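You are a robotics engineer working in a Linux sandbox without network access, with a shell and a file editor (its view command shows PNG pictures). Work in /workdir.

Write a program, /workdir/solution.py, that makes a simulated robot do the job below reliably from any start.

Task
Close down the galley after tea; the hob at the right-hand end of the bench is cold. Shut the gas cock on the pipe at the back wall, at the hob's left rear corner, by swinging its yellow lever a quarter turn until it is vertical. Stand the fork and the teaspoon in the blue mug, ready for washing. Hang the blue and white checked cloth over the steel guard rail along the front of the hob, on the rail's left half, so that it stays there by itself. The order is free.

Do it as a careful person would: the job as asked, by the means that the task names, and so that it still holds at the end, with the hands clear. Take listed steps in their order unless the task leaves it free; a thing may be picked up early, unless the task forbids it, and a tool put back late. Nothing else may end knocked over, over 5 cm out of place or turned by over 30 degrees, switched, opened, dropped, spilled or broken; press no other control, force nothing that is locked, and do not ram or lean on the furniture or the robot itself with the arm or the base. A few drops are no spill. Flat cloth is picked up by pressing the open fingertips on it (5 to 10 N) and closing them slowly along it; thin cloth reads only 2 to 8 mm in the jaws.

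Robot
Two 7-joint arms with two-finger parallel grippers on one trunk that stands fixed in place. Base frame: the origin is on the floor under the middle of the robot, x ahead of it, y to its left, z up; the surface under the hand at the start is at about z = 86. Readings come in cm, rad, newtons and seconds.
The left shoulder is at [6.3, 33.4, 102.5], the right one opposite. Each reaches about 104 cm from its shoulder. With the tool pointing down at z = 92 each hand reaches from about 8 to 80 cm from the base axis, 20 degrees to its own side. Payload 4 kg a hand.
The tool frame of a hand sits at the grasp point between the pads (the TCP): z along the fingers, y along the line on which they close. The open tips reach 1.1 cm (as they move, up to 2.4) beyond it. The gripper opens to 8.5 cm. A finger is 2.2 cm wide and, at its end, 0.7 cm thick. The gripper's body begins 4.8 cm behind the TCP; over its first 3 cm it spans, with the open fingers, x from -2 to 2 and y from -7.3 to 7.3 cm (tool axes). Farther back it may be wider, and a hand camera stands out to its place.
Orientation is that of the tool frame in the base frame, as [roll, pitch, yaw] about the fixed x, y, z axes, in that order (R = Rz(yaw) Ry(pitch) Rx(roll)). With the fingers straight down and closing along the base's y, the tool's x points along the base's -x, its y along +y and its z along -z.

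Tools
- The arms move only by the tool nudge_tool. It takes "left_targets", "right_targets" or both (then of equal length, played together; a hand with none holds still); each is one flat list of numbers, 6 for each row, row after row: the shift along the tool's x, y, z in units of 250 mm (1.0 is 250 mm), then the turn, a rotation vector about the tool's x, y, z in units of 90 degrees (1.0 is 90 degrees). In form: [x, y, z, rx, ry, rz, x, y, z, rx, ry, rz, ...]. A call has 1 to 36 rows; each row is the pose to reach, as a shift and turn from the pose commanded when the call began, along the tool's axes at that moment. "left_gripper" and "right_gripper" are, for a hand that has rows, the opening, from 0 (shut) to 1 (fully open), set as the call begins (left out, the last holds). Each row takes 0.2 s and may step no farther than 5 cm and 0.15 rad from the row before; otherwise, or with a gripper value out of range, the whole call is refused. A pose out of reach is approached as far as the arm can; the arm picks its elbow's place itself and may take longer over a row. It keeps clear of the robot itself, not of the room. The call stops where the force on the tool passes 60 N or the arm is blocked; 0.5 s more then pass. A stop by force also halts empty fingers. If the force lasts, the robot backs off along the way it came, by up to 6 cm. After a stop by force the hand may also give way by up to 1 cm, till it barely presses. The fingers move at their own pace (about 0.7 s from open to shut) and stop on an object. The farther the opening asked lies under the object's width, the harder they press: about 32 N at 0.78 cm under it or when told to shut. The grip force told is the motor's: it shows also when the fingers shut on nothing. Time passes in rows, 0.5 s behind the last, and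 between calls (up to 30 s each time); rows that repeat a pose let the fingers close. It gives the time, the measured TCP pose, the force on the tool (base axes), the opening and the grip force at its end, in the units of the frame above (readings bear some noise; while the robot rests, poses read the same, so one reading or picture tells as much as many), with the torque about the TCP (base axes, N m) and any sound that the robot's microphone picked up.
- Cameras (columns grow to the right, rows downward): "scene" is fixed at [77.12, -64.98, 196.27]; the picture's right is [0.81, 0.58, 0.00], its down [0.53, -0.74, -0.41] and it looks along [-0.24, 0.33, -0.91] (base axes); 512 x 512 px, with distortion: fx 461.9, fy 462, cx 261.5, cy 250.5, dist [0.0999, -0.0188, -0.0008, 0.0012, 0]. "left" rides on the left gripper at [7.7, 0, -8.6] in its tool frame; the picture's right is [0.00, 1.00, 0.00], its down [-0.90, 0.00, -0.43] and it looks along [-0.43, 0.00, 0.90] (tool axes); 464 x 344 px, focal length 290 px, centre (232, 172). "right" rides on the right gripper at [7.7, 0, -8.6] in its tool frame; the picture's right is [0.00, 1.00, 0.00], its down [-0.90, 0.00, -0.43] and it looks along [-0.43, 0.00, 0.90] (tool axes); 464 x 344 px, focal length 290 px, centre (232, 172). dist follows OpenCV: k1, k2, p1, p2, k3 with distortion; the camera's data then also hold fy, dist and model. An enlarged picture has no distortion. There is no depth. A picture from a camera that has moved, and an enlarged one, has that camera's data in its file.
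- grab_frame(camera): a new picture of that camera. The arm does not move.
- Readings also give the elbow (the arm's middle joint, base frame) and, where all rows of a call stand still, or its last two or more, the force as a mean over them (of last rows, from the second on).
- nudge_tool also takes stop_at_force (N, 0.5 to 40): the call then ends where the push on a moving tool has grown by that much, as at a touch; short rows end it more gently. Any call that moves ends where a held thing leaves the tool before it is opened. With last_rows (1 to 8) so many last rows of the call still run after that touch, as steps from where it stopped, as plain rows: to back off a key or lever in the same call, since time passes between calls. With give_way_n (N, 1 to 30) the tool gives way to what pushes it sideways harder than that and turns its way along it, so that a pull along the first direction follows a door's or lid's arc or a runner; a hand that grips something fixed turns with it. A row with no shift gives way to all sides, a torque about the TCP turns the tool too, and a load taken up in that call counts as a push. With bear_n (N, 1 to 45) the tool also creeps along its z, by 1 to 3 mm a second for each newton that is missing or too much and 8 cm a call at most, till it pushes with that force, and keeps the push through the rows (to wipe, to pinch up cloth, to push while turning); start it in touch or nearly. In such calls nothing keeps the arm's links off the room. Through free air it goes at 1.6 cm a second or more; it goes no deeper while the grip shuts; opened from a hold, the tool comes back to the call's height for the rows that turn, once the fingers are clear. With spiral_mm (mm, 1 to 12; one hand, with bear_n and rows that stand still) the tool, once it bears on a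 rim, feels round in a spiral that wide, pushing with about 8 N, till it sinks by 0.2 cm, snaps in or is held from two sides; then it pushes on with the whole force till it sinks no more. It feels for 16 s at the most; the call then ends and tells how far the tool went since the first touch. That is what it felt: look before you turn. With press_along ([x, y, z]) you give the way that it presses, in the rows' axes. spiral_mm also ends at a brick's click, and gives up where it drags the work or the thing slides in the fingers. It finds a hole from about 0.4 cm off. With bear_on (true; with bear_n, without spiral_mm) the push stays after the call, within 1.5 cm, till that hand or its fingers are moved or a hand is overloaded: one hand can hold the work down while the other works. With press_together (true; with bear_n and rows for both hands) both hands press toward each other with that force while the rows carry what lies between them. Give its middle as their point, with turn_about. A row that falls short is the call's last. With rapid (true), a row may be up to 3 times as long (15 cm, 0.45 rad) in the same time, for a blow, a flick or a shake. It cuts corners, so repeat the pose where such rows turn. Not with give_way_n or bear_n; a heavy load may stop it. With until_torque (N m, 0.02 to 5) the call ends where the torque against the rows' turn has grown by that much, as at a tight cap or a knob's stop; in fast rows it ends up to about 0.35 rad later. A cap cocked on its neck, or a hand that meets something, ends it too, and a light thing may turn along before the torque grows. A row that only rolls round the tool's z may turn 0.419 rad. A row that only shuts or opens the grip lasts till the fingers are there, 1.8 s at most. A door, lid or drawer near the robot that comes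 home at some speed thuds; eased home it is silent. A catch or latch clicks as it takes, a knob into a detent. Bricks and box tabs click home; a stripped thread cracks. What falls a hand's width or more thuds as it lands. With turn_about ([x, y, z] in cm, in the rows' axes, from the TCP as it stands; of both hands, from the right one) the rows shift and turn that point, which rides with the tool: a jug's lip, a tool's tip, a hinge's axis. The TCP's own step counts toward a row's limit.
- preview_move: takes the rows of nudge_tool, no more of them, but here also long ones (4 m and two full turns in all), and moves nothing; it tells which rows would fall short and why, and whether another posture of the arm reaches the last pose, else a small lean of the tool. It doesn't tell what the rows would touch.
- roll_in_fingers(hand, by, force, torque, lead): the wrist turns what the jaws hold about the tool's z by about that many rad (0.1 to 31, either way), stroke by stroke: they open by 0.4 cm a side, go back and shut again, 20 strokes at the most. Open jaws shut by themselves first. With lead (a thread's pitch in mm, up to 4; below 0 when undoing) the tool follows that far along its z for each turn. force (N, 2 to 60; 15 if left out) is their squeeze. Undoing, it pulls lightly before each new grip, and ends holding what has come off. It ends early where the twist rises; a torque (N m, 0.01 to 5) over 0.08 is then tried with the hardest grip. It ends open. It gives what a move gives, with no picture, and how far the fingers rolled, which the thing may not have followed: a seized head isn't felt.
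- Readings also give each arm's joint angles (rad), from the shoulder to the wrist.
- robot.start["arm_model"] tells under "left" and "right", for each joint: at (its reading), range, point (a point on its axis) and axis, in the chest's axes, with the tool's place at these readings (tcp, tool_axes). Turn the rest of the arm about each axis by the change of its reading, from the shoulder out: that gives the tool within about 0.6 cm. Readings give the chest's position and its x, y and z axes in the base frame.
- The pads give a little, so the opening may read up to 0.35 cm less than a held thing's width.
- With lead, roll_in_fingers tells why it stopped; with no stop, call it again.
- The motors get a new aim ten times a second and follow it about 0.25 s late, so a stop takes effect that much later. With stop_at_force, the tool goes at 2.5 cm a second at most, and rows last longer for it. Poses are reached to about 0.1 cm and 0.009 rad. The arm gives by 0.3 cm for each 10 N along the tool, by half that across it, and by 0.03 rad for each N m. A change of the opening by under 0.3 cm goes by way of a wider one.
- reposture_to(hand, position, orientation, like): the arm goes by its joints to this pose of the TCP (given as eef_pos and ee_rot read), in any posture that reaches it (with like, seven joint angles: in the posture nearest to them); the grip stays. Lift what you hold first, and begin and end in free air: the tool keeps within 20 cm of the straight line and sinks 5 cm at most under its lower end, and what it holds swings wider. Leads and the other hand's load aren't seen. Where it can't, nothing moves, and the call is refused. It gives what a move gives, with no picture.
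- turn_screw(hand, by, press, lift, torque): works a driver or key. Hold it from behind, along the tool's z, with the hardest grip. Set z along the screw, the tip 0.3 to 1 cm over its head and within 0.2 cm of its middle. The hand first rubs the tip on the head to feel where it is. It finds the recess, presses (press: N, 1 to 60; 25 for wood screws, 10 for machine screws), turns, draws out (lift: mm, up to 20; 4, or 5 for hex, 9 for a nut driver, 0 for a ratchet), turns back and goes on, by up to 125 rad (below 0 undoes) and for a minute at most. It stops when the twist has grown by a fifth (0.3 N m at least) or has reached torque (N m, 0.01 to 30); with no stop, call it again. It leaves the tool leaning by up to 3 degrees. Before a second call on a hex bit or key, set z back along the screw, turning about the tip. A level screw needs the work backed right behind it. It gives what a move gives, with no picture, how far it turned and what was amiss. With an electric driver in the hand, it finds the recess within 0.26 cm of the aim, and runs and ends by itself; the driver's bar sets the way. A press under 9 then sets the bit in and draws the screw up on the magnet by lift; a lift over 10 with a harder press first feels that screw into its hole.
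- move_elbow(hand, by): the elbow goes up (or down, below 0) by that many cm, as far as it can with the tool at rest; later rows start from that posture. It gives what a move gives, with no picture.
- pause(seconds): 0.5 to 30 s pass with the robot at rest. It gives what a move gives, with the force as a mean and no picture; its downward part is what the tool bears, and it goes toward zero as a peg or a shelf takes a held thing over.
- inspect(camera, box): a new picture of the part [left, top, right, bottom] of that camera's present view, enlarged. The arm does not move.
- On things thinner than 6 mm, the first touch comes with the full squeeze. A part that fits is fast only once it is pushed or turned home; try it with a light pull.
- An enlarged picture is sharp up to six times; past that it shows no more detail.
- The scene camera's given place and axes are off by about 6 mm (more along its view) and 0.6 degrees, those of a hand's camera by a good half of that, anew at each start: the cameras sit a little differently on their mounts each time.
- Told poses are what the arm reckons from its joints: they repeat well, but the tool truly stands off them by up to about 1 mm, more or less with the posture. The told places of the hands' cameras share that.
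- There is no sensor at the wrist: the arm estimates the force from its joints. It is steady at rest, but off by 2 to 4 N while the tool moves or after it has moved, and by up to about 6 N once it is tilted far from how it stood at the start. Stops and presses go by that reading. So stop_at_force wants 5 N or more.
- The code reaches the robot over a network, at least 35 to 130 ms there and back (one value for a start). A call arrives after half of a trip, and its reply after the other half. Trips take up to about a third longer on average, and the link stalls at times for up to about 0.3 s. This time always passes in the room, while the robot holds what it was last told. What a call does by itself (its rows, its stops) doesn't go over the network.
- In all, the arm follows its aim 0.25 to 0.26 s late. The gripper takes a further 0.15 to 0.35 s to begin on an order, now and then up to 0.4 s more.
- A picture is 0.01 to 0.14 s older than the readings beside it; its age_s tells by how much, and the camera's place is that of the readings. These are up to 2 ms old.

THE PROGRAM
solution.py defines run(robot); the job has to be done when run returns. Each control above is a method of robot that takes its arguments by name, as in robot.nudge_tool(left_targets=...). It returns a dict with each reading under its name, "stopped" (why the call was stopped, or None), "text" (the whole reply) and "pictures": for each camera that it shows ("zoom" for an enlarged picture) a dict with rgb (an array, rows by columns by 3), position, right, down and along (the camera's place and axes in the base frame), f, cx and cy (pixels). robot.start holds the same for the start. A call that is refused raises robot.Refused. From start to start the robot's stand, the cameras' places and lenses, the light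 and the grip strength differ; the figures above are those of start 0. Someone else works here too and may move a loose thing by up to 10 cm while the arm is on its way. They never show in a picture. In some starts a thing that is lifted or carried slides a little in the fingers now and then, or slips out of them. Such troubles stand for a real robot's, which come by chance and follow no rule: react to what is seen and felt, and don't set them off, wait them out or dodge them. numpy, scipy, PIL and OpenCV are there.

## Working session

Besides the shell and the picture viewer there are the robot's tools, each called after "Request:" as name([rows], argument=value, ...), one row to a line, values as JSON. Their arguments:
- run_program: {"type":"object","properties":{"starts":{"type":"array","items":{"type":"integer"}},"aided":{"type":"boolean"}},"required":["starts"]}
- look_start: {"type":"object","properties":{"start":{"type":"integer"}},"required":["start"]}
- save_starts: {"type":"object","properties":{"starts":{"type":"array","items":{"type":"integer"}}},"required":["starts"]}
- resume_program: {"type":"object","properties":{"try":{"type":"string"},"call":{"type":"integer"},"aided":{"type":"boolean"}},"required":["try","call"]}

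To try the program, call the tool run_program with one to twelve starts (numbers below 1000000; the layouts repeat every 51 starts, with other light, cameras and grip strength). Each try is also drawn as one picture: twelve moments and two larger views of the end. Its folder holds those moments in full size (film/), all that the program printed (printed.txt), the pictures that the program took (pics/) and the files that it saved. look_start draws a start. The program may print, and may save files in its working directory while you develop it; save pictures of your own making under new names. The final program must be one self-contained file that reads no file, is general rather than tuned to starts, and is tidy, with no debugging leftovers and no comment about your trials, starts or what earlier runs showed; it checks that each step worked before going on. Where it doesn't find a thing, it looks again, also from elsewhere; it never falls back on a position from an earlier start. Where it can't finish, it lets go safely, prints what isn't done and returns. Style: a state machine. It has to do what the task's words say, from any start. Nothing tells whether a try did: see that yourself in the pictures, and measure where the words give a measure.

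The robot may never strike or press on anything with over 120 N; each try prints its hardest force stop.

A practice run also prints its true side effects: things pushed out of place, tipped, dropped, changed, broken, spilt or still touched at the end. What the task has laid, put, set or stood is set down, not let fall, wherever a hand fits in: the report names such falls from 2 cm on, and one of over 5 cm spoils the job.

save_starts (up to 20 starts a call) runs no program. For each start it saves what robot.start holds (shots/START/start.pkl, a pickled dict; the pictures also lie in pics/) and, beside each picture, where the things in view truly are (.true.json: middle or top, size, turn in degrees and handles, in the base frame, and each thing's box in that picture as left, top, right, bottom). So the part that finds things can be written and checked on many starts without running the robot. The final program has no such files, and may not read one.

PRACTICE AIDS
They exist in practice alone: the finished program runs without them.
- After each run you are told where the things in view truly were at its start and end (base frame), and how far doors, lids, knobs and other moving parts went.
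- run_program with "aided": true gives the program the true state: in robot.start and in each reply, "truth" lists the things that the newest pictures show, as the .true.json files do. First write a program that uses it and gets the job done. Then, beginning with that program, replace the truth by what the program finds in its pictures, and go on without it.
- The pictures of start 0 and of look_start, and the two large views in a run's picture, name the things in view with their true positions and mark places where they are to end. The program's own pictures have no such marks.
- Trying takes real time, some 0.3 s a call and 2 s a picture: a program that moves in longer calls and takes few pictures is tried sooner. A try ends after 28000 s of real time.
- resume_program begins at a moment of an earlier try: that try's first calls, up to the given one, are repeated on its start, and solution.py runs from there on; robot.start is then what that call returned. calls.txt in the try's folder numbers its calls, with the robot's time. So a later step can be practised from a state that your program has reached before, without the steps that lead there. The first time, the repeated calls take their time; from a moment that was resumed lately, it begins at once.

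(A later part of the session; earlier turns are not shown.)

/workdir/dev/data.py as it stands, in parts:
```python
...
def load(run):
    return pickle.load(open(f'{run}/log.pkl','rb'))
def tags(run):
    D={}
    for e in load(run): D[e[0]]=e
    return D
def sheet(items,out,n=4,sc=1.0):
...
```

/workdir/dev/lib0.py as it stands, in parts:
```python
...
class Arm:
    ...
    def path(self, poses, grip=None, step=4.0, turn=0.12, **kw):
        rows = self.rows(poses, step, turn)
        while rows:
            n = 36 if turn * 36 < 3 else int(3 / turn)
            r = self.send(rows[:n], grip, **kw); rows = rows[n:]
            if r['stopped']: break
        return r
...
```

```bash
cd /workdir; cat dev/lib0.py; echo ------; cat dev/exp5.py; echo -----; cat dev/geo.py dev/data.py
```

```text
import math
VERBOSE=False
import numpy as np
import cv2
from scipy.spatial.transform import Rotation as Rot

def unit(v):
    v = np.asarray(v, float)
    return v / np.linalg.norm(v)

def frame(z, x):
    z = unit(z); x = np.asarray(x, float); x = unit(x - z * (x @ z))
    return np.column_stack([x, np.cross(z, x), z])

def aim(azimuth, lift, roll=0.0):
    """tool pointing `lift` degrees up from straight down toward azimuth, camera outside"""
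    a, l = math.radians(azimuth), math.radians(lift)
    h = np.array([math.cos(a), math.sin(a), 0.0]); up = np.array([0, 0, 1.0])
    R = frame(h * math.sin(l) - up * math.cos(l), h * math.cos(l) + up * math.sin(l))
    return R @ Rot.from_rotvec([0, 0, math.radians(roll)]).as_matrix()

class Kin:
    def __init__(self, start, side):
        m = start['arm_model'][side]
        self.at = np.array(m['at']); self.range = np.array(m['range'])
        A = np.array(start['chest axes']).T; c = np.array(start['chest position'])
        self.point = np.array(m['point']) @ A.T + c
        self.axis = np.array([unit(A @ a) for a in m['axis']])
        self.tcp = A @ m['tcp'] + c
        self.R = Rot.from_matrix(A @ np.array(m['tool_axes']).T).as_matrix()
    def fk(self, q):
        R, t = np.eye(3), np.zeros(3); pts, axs = [], []
        for p, a, d in zip(self.point, self.axis, np.asarray(q) - self.at):
            pts.append(R @ p + t); axs.append(R @ a)
            Ri = Rot.from_rotvec(a * d).as_matrix()
            t = t + R @ (p - Ri @ p); R = R @ Ri
        return R @ self.tcp + t, R @ self.R, np.array(pts), np.array(axs)
    def ik(self, p, R, q0, rest=None, n=80):
        q = np.array(q0, float)
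        for i in range(n):
            pp, RR, pts, axs = self.fk(q)
            e = np.r_[(p - pp) / 50, Rot.from_matrix(R @ RR.T).as_rotvec()]
            J = np.vstack([np.cross(axs, pp - pts).T / 50, axs.T])
            Ji = J.T @ np.linalg.inv(J @ J.T + 1e-3 * np.eye(6))
            dq = Ji @ e
            if rest is not None and i < n - 15:
                dq += (np.eye(7) - Ji @ J) @ (0.3 * (np.array(rest) - q) * [0, 0, 1, 0, .3, 0, 0])
            q = np.clip(q + dq * min(1, 0.3 / (abs(dq).max() + 1e-9)), self.range[:, 0] + .03, self.range[:, 1] - .03)
        return q, np.linalg.norm(e[:3]) * 50, np.linalg.norm(e[3:])

class Arm:
    def __init__(self, robot, side, state):
        self.robot, self.side, self.state = robot, side, state
        self.kin = Kin(robot.start, side) if 'arm_model' in robot.start else None
        self.cp, self.cR = self.p, self.R
    @property
    def r(self): return self.state['r']
    @property
    def p(self): return np.array(self.r[self.side + '_eef_pos'])
    @property
    def R(self): return Rot.from_euler('xyz', self.r[self.side + '_ee_rot']).as_matrix()
    @property
    def q(self): return np.array(self.r[self.side + '_joint angles'])
    @property
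    def F(self): return np.array(self.r[self.side + '_wrist_force'])
    @property
    def opening(self): return self.r[self.side + '_opening']
    def note(self, r, what=''):
        if self.side + '_eef_pos' in r: self.state['r'] = r
        if VERBOSE or r.get('stopped'): print(what, self.side, 't', r.get('clock'), 'p', self.p, 'F', self.F, 'open', self.opening, 'q', self.q, 'stop', r.get('stopped'))
        return r
    def rows(self, poses, step=4.0, turn=0.12):
        p0, R0 = self.cp, self.cR; pa, Ra = p0, R0; rows = []
        for pb, Rb in poses:
            pb = np.asarray(pb, float); w = Rot.from_matrix(Ra.T @ Rb).as_rotvec()
            n = max(1, math.ceil(np.linalg.norm(pb - pa) / step), math.ceil(np.linalg.norm(w) / turn))
            for i in range(1, n + 1):
                p = pa + (pb - pa) * i / n; R = Ra @ Rot.from_rotvec(w * i / n).as_matrix()
                rows.append((p, R))
            pa, Ra = pb, Rb
        return rows
    def send(self, rows, grip=None, **kw):
        p0, R0 = self.cp, self.cR
        flat = [float(v) for p, R in rows for v in np.r_[R0.T @ (p - p0) / 25, Rot.from_matrix(R0.T @ R).as_rotvec() / (math.pi / 2)]]
        a = {self.side + '_targets': flat}
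        if grip is not None: a[self.side + '_gripper'] = float(grip)
        r = self.note(self.robot.nudge_tool(**a, **kw), 'want %s' % rows[-1][0].round(2))
        if r['stopped'] or 'bear_n' in kw or np.linalg.norm(self.p - rows[-1][0]) > 1.0:
            self.cp, self.cR = self.p, self.R
        else: self.cp, self.cR = rows[-1]
        return r
    def path(self, poses, grip=None, step=4.0, turn=0.12, **kw):
        rows = self.rows(poses, step, turn)
        while rows:
            n = 36 if turn * 36 < 3 else int(3 / turn)
            r = self.send(rows[:n], grip, **kw); rows = rows[n:]
            if r['stopped']: break
        return r
    def move(self, p=None, R=None, **kw):
        return self.path([(self.cp if p is None else p, self.cR if R is None else R)], **kw)
    def grip(self, g, n=1, **kw):
        return self.send([(self.cp, self.cR)] * n, g, **kw)
    def posture(self, p, R, like=None):
        if like is None:
            sh = self.kin.point[1]; az = math.atan2(p[1] - sh[1], p[0] - sh[0]) * self.kin.axis[0][2]
            like, e1, e2 = self.kin.ik(np.array(p, float), R, [az, .3, 0, 1.3, 0, 1.4, 0], rest=np.zeros(7))
        self.cp, self.cR = np.array(p, float), R
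        return self.note(self.robot.reposture_to(hand=self.side, position=[float(v) for v in p], orientation=[float(v) for v in Rot.from_matrix(R).as_euler('xyz')], like=[float(v) for v in like]))
    def look(self):
        return self.robot.grab_frame(camera=self.side)['pictures'][self.side]
np.set_printoptions(precision=2, suppress=True, linewidth=200)

def zoom(robot, P, half, cam='scene'):
    c=robot.start['pictures']['scene']; d=np.array(P,float)-c['position']; z=d@c['along']
    u=c['cx']+c['f']*(d@c['right'])/z; v=c['cy']+c['f']*(d@c['down'])/z; h=c['f']*half/z
    return robot.inspect(camera='scene', box=[int(max(0,u-h)),int(max(0,v-h)),int(min(512,u+h)),int(min(512,v+h))])
def lookat(cam_pos, target, up=(0,0,1)):
    a=unit(np.array(target,float)-cam_pos); r=unit(np.cross(a,up)); d=np.cross(a,r)
    A=np.column_stack([r,d,a]); B=np.column_stack([[0,1,0],unit([-.902,0,-.431]),unit([-.431,0,.902])])
    R=A@B.T
    return np.array(cam_pos,float)-R@[7.7,0,-8.6], R
------
import pickle
T={}; LOG=[]; TXT=[]
def say(*a): TXT.append(' '.join(str(x) for x in a))
def truth(r):
    t=r.get('truth')
    if t is None: return
    for th in (t['things'] if isinstance(t,dict) else t): T[th['name']]=th
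class Lost(Exception): pass
def run(robot):
    try: job(robot)
    except Exception as e:
        import traceback; say(traceback.format_exc()); print('EXC',repr(e))
    pickle.dump(LOG,open('log.pkl','wb')); open('log.txt','w').write('\n'.join(TXT))
def job(robot):
    st={'r':robot.start}; truth(robot.start)
    R=Arm(robot,'right',st); L=Arm(robot,'left',st)
    def note(self,r,what=''):
        if 'right_eef_pos' in r: st['r']=r
        s=r.get('stopped')
        if s and 'as much as was asked' not in s:
            say('STOP t',r['clock'],self.side,self.p,'open',self.opening,s)
            if self.side=='right' and st.get('holding'): self.cp,self.cR=self.p,self.R; raise Lost()
        if r['right_elbow'][2]<118: say('low elbow',r['right_elbow'])
        return r
    Arm.note=note
    def look(a,tag,box=None):
        r=robot.grab_frame(camera=a.side) if box is None else robot.inspect(camera=a.side,box=box)
        truth(r); LOG.append((tag,r['pictures'][a.side if box is None else 'zoom'],dict(T),R.p,R.R,R.opening))
    def show(n,tag):
        truth(robot.grab_frame(camera='scene')); t=T[n]
        c=np.array(t['centre']); say(tag,'t',st['r']['clock'],n,c,'yaw',t.get('yaw'),'tilt',t.get('tilt'),'in tool',R.R.T@(c-R.p),'open',R.opening,'mug',T['mug blue']['top'])
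    def go(a,p,Q,like=None):
        try: a.posture(p,Q,like)
        except robot.Refused as e:
            say('refused',a.side,p,e); a.cp,a.cR=a.p,a.R; a.move(p,Q)
    dy=T['gas cock']['pivot'][1]+42
    go(L,[45,28,118],aim(0,20))
    go(R,[36,-28,116],aim(0,12)); look(R,'V1')
    R.move([40,-42,112],aim(0,5)); look(R,'R2')
    R.move([40,-64,112],aim(0,5)); look(R,'R4')
    R.move([48,-66,115],aim(0,-5)); look(R,'R3')
    R.move([48,-44,115],aim(0,-5)); look(R,'R1')
    R.move([56,-16,116],aim(0,18)); look(R,'V2')
    R.move([68,-10,114],aim(10,40)); look(R,'V3')
    R.move([70,-26,112],aim(5,40)); look(R,'V4')
    go(R,[66,-34,114],aim(0,92)); look(R,'L1')
    R.grip(0,3)
    R.move([78,-36+dy,106],aim(-5,90)); look(R,'L2')
    R.move([80,-46+dy,103],aim(-8,90)); look(R,'L3')
    R.move([88,-47.5+dy,102.3]); R.move([93.4,-47.5+dy,102.3],step=.5,stop_at_force=8)
    pts=[]
    for a in range(0,100,10):
        t=math.radians(a); u=np.array([0,-math.cos(t),math.sin(t)]); n=np.array([0,math.sin(t),math.cos(t)])
        pts.append((np.array([93.4,-42+dy,105])+5.5*u-(0.8+1.1*math.cos(t)+0.7*math.sin(t))*n,R.cR))
    R.path(pts+[(pts[-1][0]+[0,.6,0],R.cR)],step=.5,stop_at_force=9); say('lever end',R.p,R.F)
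    R.move(R.cp+[0,-1.2,0]); R.move(R.cp+[-15,0,-3]); look(R,'L4')
    go(R,[58,-22+dy,112],aim(50,10))
    mug=np.array(T['mug blue']['top'])
    go(L,*lookat(mug+[-12,26,33],mug+[0,0,11]),like=[0.3,0.7,0.1,1.4,1.3,-1.0,-1.0])
    for name,length,back in (('fork',19.5,5.0),('teaspoon',14,2.6)):
      for attempt in range(3):
       try:
        look(L,'M0'+name)
        for k in range(2):
            if k==0: show(name,'before')
            c=np.array(T[name]['centre']); yaw=math.radians(T[name]['yaw']); u=np.array([math.cos(yaw),math.sin(yaw),0])
            g=c-u*(length/2-back); G=frame([0,0,-1],-u)
            if k==0:
                go(R,c+u*3+[0,0,16],G); R.grip(1,3); look(R,'P1'+name)
        R.move([g[0],g[1],100],G,grip=0.42); R.move([g[0],g[1],92],step=3); look(R,'P2'+name); show(name,'above')
        c2=np.array(T[name]['centre'])
        if np.linalg.norm(c2-c)>0.8: say('MOVED',name); R.move(R.cp+[0,0,12]); continue
        R.move([g[0],g[1],87.5],step=0.4,stop_at_force=7)
        R.move(R.p+[0,0,0.25])
        R.grip(0,4); look(R,'G'+name); st['holding']=True
        R.move(R.cp+[0,0,4],step=1); show(name,'lifted')
        R.move(R.cp+[0,0,8],step=2)
        reach=length-back
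        def pose(tip,lift):
            A=aim(35,lift); return np.array(tip)-A@[-reach,0,2.0],A
        h=np.array([math.cos(math.radians(35)),math.sin(math.radians(35)),0])
        R.path([([45,-22+dy,101],aim(70,0)),([55,-20+dy,104],aim(50,20))][name=='fork':],step=3,turn=0.08); show(name,'carried')
        mug=np.array(T['mug blue']['top'])
        R.path([pose(mug+[0,0,11],58)],step=3,turn=0.08); look(L,'M1'+name); look(R,'H'+name); show(name,'over mug')
        mug=np.array(T['mug blue']['top'])
        R.move(*pose(mug-h*1.0+[0,0,3],58),step=1.5)
        R.move(*pose(mug-h*2.0+[0,0,-.3],58),step=0.3,stop_at_force=7); look(L,'M2'+name); show(name,'in mug')
        st['holding']=False
        R.grip(0.3,4)
        R.move(R.cp-R.cR[:,2]*6,step=1.5); R.move(R.cp+[0,0,6]); show(name,'released')
        go(R,[58,-22+dy,112],aim(50,10))
        break
       except Lost:
        st['holding']=False; look(R,'lost'+name); R.move(R.cp+[0,0,8]); go(R,[50,-22+dy,116],aim(0,18)); R.grip(1,3); look(R,'lostV'+name); show(name,'lost')
    look(L,'M3')
    L.move(*lookat([58,12+dy,120],[38,-48+dy,100]))
    for attempt in range(3):
      try:
        name='dish cloth'; show(name,'before')
        cs=np.array(T[name]['corners']); cs=cs[np.argsort(-cs[:,0])]; g=cs[:2].mean(0)-[2.5,0,0]
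        go(R,[g[0]-8,g[1],108],aim(0,10)); R.grip(1,3); look(R,'C1')
        R.move([g[0],g[1],93],aim(0,0),grip=.7,step=3); look(R,'C2'); show(name,'above')
        cs2=np.array(T[name]['corners']); cs2=cs2[np.argsort(-cs2[:,0])]
        if np.linalg.norm(cs2[:2].mean(0)-cs[:2].mean(0))>1: say('MOVED cloth'); R.move(R.cp+[0,0,12]); continue
        R.move([g[0],g[1],87.5],step=0.4,stop_at_force=7)
        for o in (0.5,0.3,0.1,0): R.grip(o,4,bear_n=7)
        st['holding']=True; say('pinch',R.opening)
        R.path([(R.cp+[-3,0,10],R.cR),([38,-22+dy,112],R.cR),([32.5,-26+dy,112],R.cR),([32.5,-47.5+dy,112],R.cR)],step=2); look(L,'C3'); show(name,'hanging')
        rail=np.array([38.3,-47.5+dy,94.4]); rad=9
        def at(a): return rail+rad*np.array([math.sin(math.radians(a)),0,math.cos(math.radians(a))])+[0,0,2.4]
        R.path([([34,-47.5+dy,105],R.cR)]+[(at(a),R.cR) for a in (0,15,30,45,60,75,90)],step=1)
        R.path([(rail+[6.5,0,-.5],R.cR),(rail+[4,0,-1.5],R.cR)],step=.5,stop_at_force=10); show(name,'draped')
        st['holding']=False
        R.grip(0.4,4); R.move(R.cp+[1,0,18],step=1.5); look(L,'C4'); show(name,'released'); say(T[name])
        break
      except Lost:
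        st['holding']=False; R.move(R.cp+[0,0,5]); go(R,[40,-30+dy,116],aim(0,12)); R.grip(1,3); look(R,'lostcloth'); look(L,'lostclothL'); show(name,'lost'); say(T[name])
    R.move([38,-47+dy,113],aim(0,12),grip=1); look(R,'E1')
    R.move([46,-47+dy,113],aim(0,-3)); look(R,'E2')
    R.move([60,-25,118],aim(0,20)); R.move(mug+[-12,0,27],aim(5,35)); look(R,'E3')
-----
import json, cv2, numpy as np
np.set_printoptions(precision=2, suppress=True, linewidth=200)
def load(f):
    d=json.load(open(f+'.json')); d={k:(np.array(v) if isinstance(v,list) else v) for k,v in d.items()}
    d['rgb']=cv2.imread(f+'.png')[:,:,::-1].copy(); return d
def ray(c,u,v):
    d=c['along']+c['right']*(u-c['cx'])/c['f']+c['down']*(v-c['cy'])/c['f']; return d/np.linalg.norm(d)
def proj(c,P):
    d=np.asarray(P,float)-c['position']; z=d@c['along']
    return np.stack([c['cx']+c['f']*(d@c['right'])/z,c['cy']+c['f']*(d@c['down'])/z],-1)
def tri(obs):
    A=np.zeros((3,3)); b=np.zeros(3)
    for c,u,v in obs:
        d=ray(c,u,v); M=np.eye(3)-np.outer(d,d); A+=M; b+=M@c['position']
    return np.linalg.solve(A,b)
def onz(c,u,v,z,ax=2):
    d=ray(c,u,v); return c['position']+d*(z-c['position'][ax])/d[ax]
def ortho(c,z,x0,x1,y0,y1,s=10):
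    xs=np.arange(x1,x0,-1/s); ys=np.arange(y1,y0,-1/s)
    X,Y=np.meshgrid(xs,ys,indexing='ij'); uv=proj(c,np.stack([X,Y,np.full_like(X,z)],-1)).astype(np.float32)
    return cv2.remap(c['rgb'],uv[...,0],uv[...,1],cv2.INTER_LINEAR)
import pickle, glob, numpy as np, cv2
np.set_printoptions(precision=2, suppress=True, linewidth=200)
def load(run):
    return pickle.load(open(f'{run}/log.pkl','rb'))
def tags(run):
    D={}
    for e in load(run): D[e[0]]=e
    return D
def sheet(items,out,n=4,sc=1.0):
    o=[]
    for t,im in items:
        im=im if im.ndim==3 else np.dstack([im]*3)
        im=np.ascontiguousarray(np.clip(im,0,255).astype(np.uint8)[:,:,::-1])
        if sc!=1: im=cv2.resize(im,None,fx=sc,fy=sc,interpolation=cv2.INTER_AREA if sc<1 else cv2.INTER_CUBIC)
        cv2.putText(im,t,(4,14),0,0.45,(0,0,0),3);cv2.putText(im,t,(4,14),0,0.45,(0,255,255),1); o.append(im)
    H=max(i.shape[0] for i in o); W=max(i.shape[1] for i in o)
    o=[np.pad(i,((0,H-i.shape[0]),(0,W-i.shape[1]),(0,0))) for i in o]
    while len(o)%n: o.append(np.zeros_like(o[0]))
    cv2.imwrite(out,np.vstack([np.hstack(o[i:i+n]) for i in range(0,len(o),n)]))
```

View /workdir/start0/pics/000_scene.png

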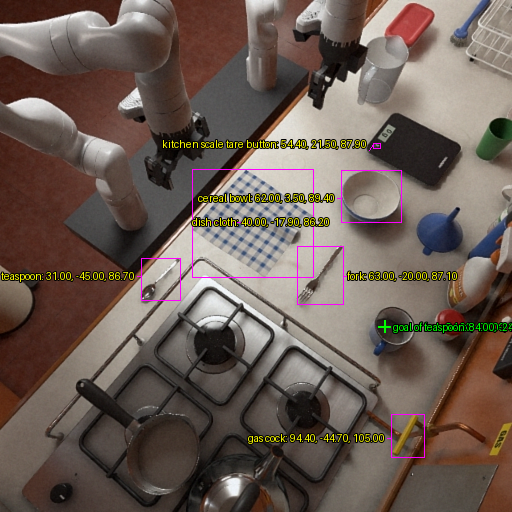

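```bash
cd /workdir/dev; cat > /tmp/a.py <<'E'
import sys; sys.path.insert(0,'/workdir/dev')
from data import *
import pickle
D=tags('/workdir/runs/010_start1')
print(list(D))
print(D['V1'][2].keys())
for k,v in D['V1'][2].items(): print(k,v)
s=pickle.load(open('/workdir/shots/1/start.pkl','rb'))
print(s.keys()); print({k:(v if k!='rgb' else v.shape) for k,v in s['pictures']['scene'].items()})
print({k:(v if k!='rgb' else v.shape) for k,v in D['V1'][1].items()})
sheet([(t,D[t][1]['rgb']) for t in ['V1','R2','R4','R3','R1','V2','V3','V4','L1','L2','L3','L4']],'s1.png',4,0.9)
E
python3 /tmp/a.py
```

```text
['V1', 'R2', 'R4', 'R3', 'R1', 'V2', 'V3', 'V4', 'L1', 'L2', 'L3', 'L4', 'M0fork', 'P1fork', 'P2fork', 'Gfork', 'M1fork', 'Hfork', 'M2fork', 'M0teaspoon', 'P1teaspoon', 'P2teaspoon', 'Gteaspoon', 'M1teaspoon', 'Hteaspoon', 'M2teaspoon', 'M3', 'C1', 'C2', 'C3', 'C4', 'E1', 'E2', 'E3']
dict_keys(['gas cock', 'fork', 'mug blue', 'teaspoon', 'dish cloth', 'cereal bowl', 'kitchen scale tare button', 'measuring jug', 'kitchen scale'])
gas cock {'name': 'gas cock', 'centre': [94.4, -34.8, 105.0], 'handles': [[94.3, -36.8, 105.0]], 'moves': 'turns', 'axis': [1.0, 0.0, 0.0], 'pivot': [97.3, -32.0, 105.0], 'now': 90.0, 'shut_open': [0.0, 90.0]}
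fork {'name': 'fork', 'centre': [63.0, -10.0, 87.1], 'size': [19.5, 2.5, 2.2], 'yaw': -90.0, 'tilt': 0, 'foot_top_z': [86.0, 88.2], 'handles': [[63.0, -7.3, 86.7]]}
mug blue {'name': 'mug blue', 'top': [84.0, -14.0, 86.4], 'size': [5.7, 5.7], 'yaw': -90.0}
teaspoon {'name': 'teaspoon', 'centre': [31.0, -35.0, 86.7], 'size': [14.0, 2.9, 1.4], 'yaw': -90.0, 'tilt': 0, 'foot_top_z': [86.0, 87.4], 'handles': [[31.0, -33.1, 86.7]]}
dish cloth {'name': 'dish cloth', 'centre': [40.0, -7.9, 86.2], 'corners': [[51.9, -19.3, 86.1], [51.9, 3.0, 86.1], [28.4, 4.1, 86.3], [28.2, -19.6, 86.1]], 'top_z': 88.1, 'own_corners': [[28.4, 4.1, 86.3], [28.2, -19.6, 86.1], [51.9, -19.3, 86.1], [51.9, 3.0, 86.1]], 'lies_open': 0.97}
cereal bowl {'name': 'cereal bowl', 'centre': [62.0, 13.5, 89.4], 'size': [15.0, 14.8, 6.8], 'yaw': -90.0, 'tilt': 0, 'foot_top_z': [86.0, 92.8]}
kitchen scale tare button {'name': 'kitchen scale tare button', 'centre': [54.4, 31.5, 87.9], 'handles': [[54.4, 31.5, 88.1]], 'moves': 'slides', 'axis': [0.0, 0.0, -1.0], 'now': -0.0, 'shut_open': [0.0, 0.2]}
measuring jug {'name': 'measuring jug', 'centre': [43.0, 48.5, 93.2], 'size': [17.3, 12.0, 14.5], 'yaw': -90.0, 'tilt': 0, 'foot_top_z': [86.0, 100.5], 'handles': [[43.0, 40.5, 94.0]]}
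kitchen scale {'name': 'kitchen scale', 'centre': [63.0, 37.0, 86.9], 'size': [17.0, 22.0, 1.8], 'yaw': -90.0, 'tilt': 0, 'foot_top_z': [86.0, 87.8]}
dict_keys(['stopped', 'text', 'clock', 'left_eef_pos', 'left_ee_rot', 'left_wrist_force', 'left_torque', 'left_opening', 'left_gripper_force', 'left_joint angles', 'left_elbow', 'right_eef_pos', 'right_ee_rot', 'right_wrist_force', 'right_torque', 'right_opening', 'right_gripper_force', 'right_joint angles', 'right_elbow', 'chest position', 'chest axes', 'pictures', 'arm_model'])
{'position': array([ 76.46, -71.68, 181.52]), 'right': array([0.93, 0.38, 0.  ]), 'down': array([ 0.3 , -0.74, -0.61]), 'along': array([-0.23,  0.56, -0.8 ]), 'f': 352.8, 'cx': 261.5, 'cy': 250.5, 'fy': 352.9, 'dist': array([ 0.1 , -0.02, -0.  ,  0.  ,  0.  ]), 'model': 'radial', 'age_s': 0.104, 'rgb': (512, 512, 3)}
{'position': array([ 41.77, -27.96, 126.11]), 'right': array([ 0., -1.,  0.]), 'down': array([-0.97,  0.  ,  0.23]), 'along': array([-0.23, -0.  , -0.97]), 'f': 290.4, 'cx': 232.0, 'cy': 172.0, 'age_s': 0.097, 'rgb': (344, 464, 3)}
```

View /workdir/dev/s1.png

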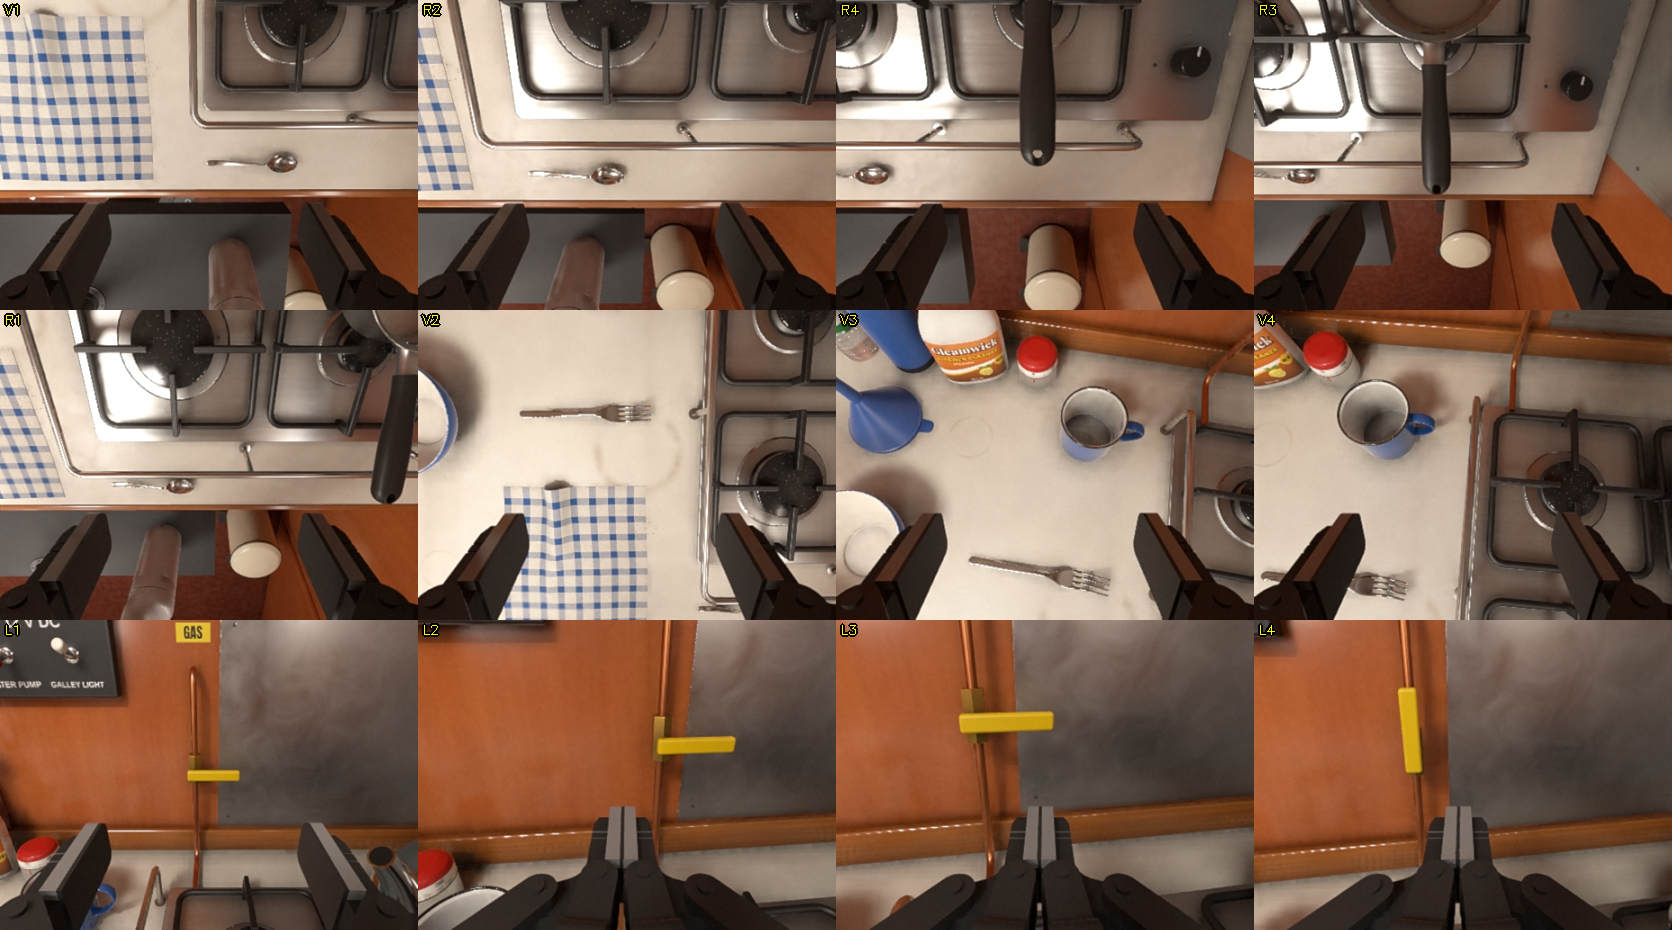

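```bash
cd /workdir/dev; cat > /tmp/a.py <<'E'
import sys; sys.path.insert(0,'/workdir/dev')
from data import *
it=[]
for s in (2,3,5,7,9,12,15):
    D=tags(f'/workdir/runs/010_start{s}')
    it+=[(f'{s}{t}',D[t][1]['rgb']) for t in ['V1','V2','V3','L2','M0fork']]
sheet(it,'s1.png',5,0.72)
E
python3 /tmp/a.py
```

```text
(no output)
```

View /workdir/dev/s1.png

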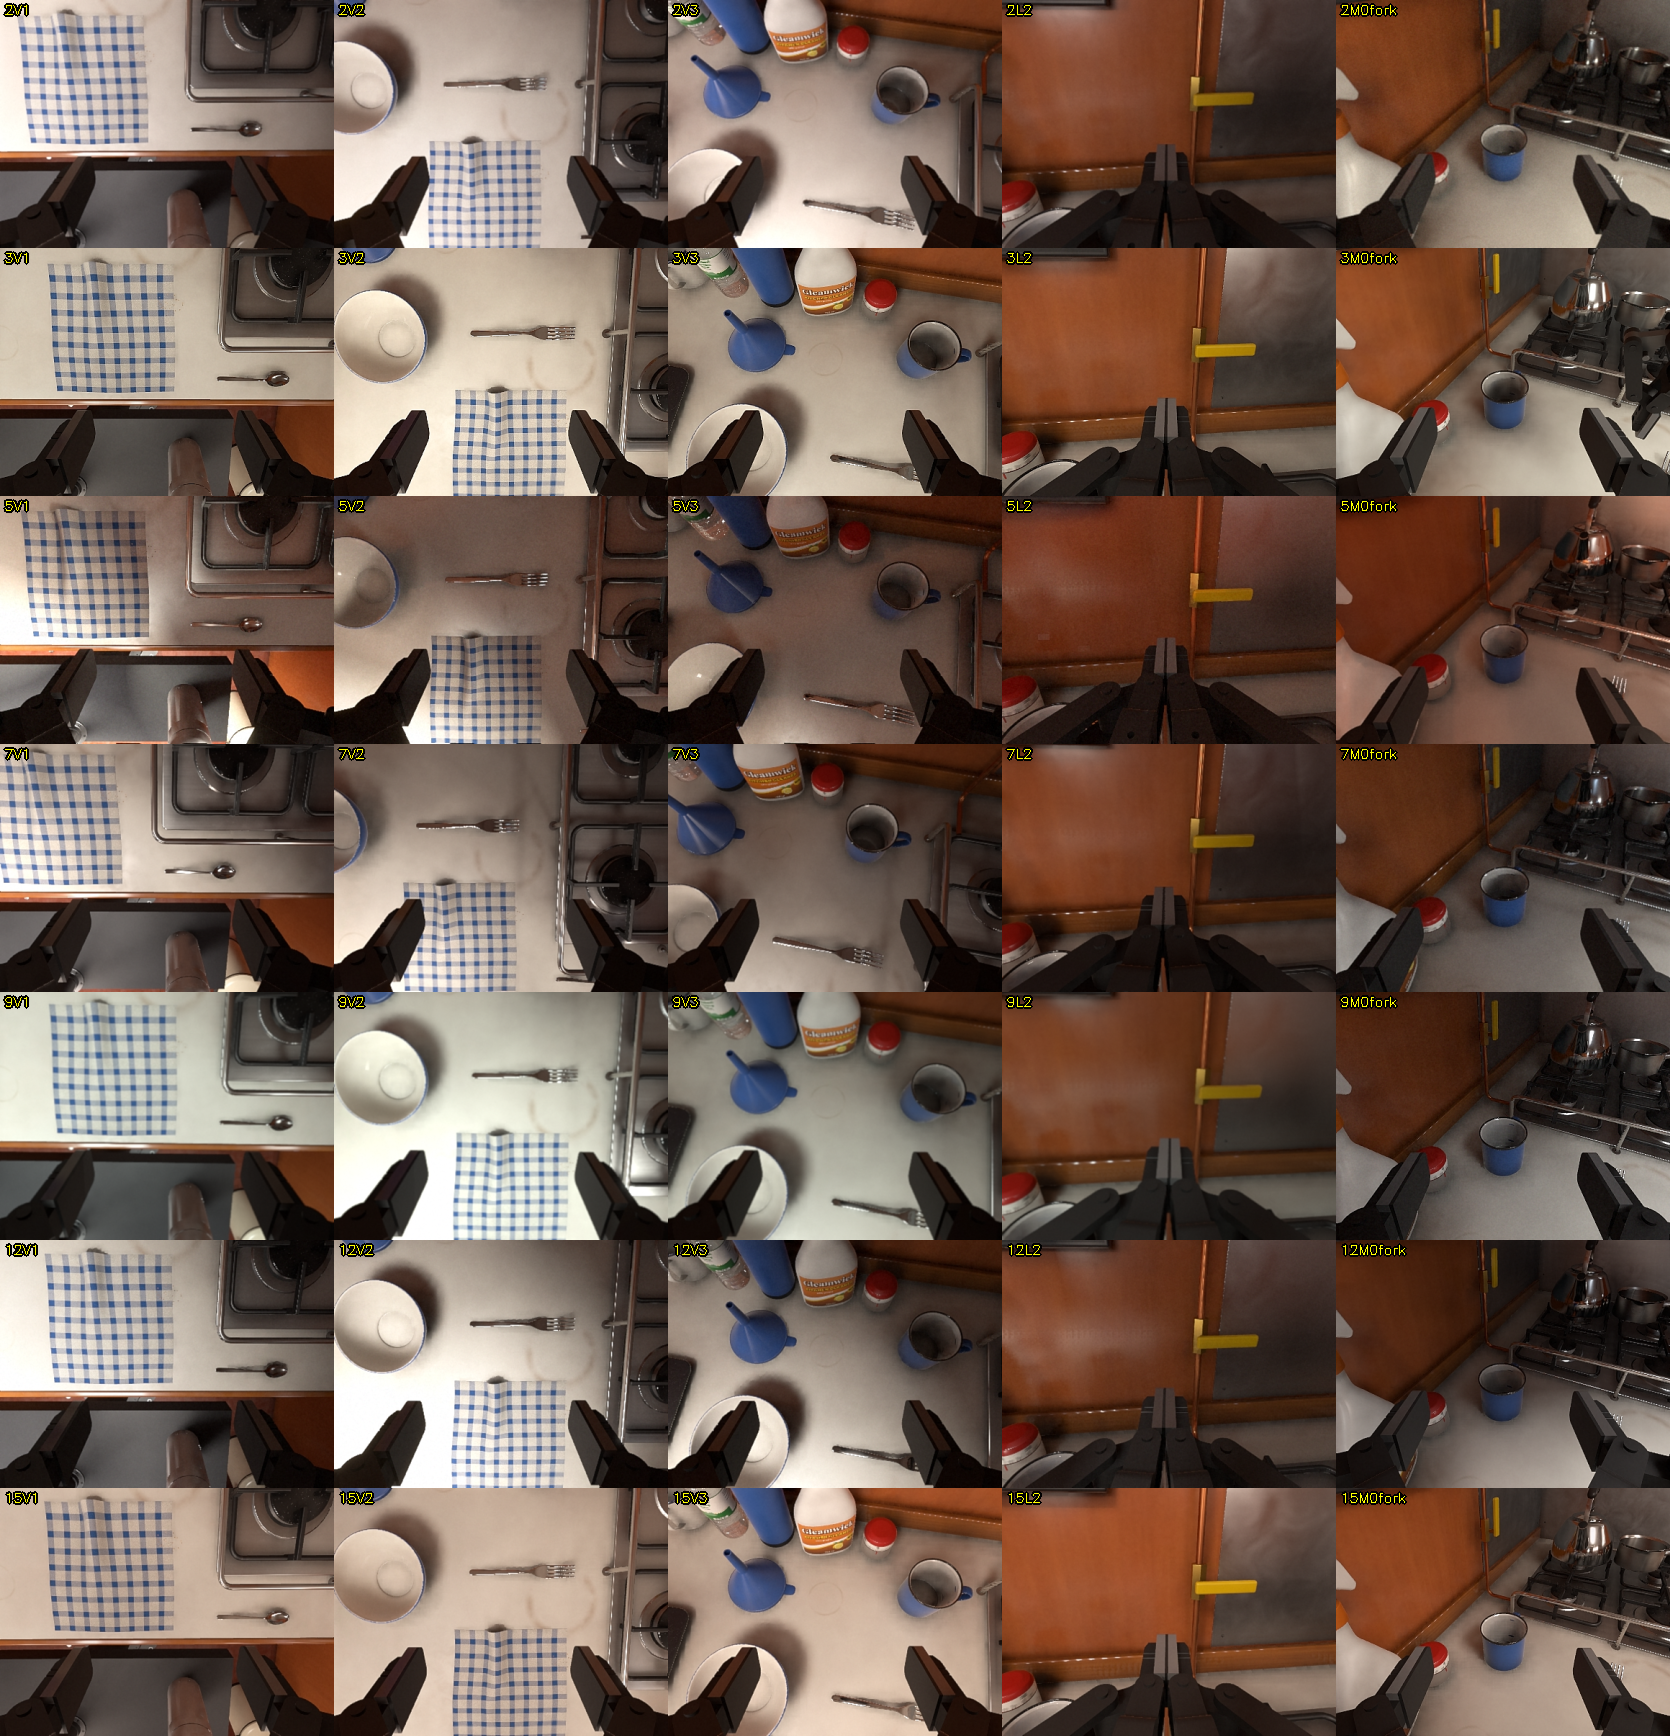

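```bash
cd /workdir/dev; cat > /tmp/a.py <<'E'
import sys; sys.path.insert(0,'/workdir/dev')
from data import *
it=[]
for s in (1,5,9):
    D=tags(f'/workdir/runs/010_start{s}')
    it+=[(f'{s}{t}',D[t][1]['rgb']) for t in ['P1fork','P2fork','P2teaspoon','Hteaspoon','M1fork','M1teaspoon','M3','E3']]
sheet(it,'s1.png',4,0.9)
E
python3 /tmp/a.py
```

```text
(no output)
```

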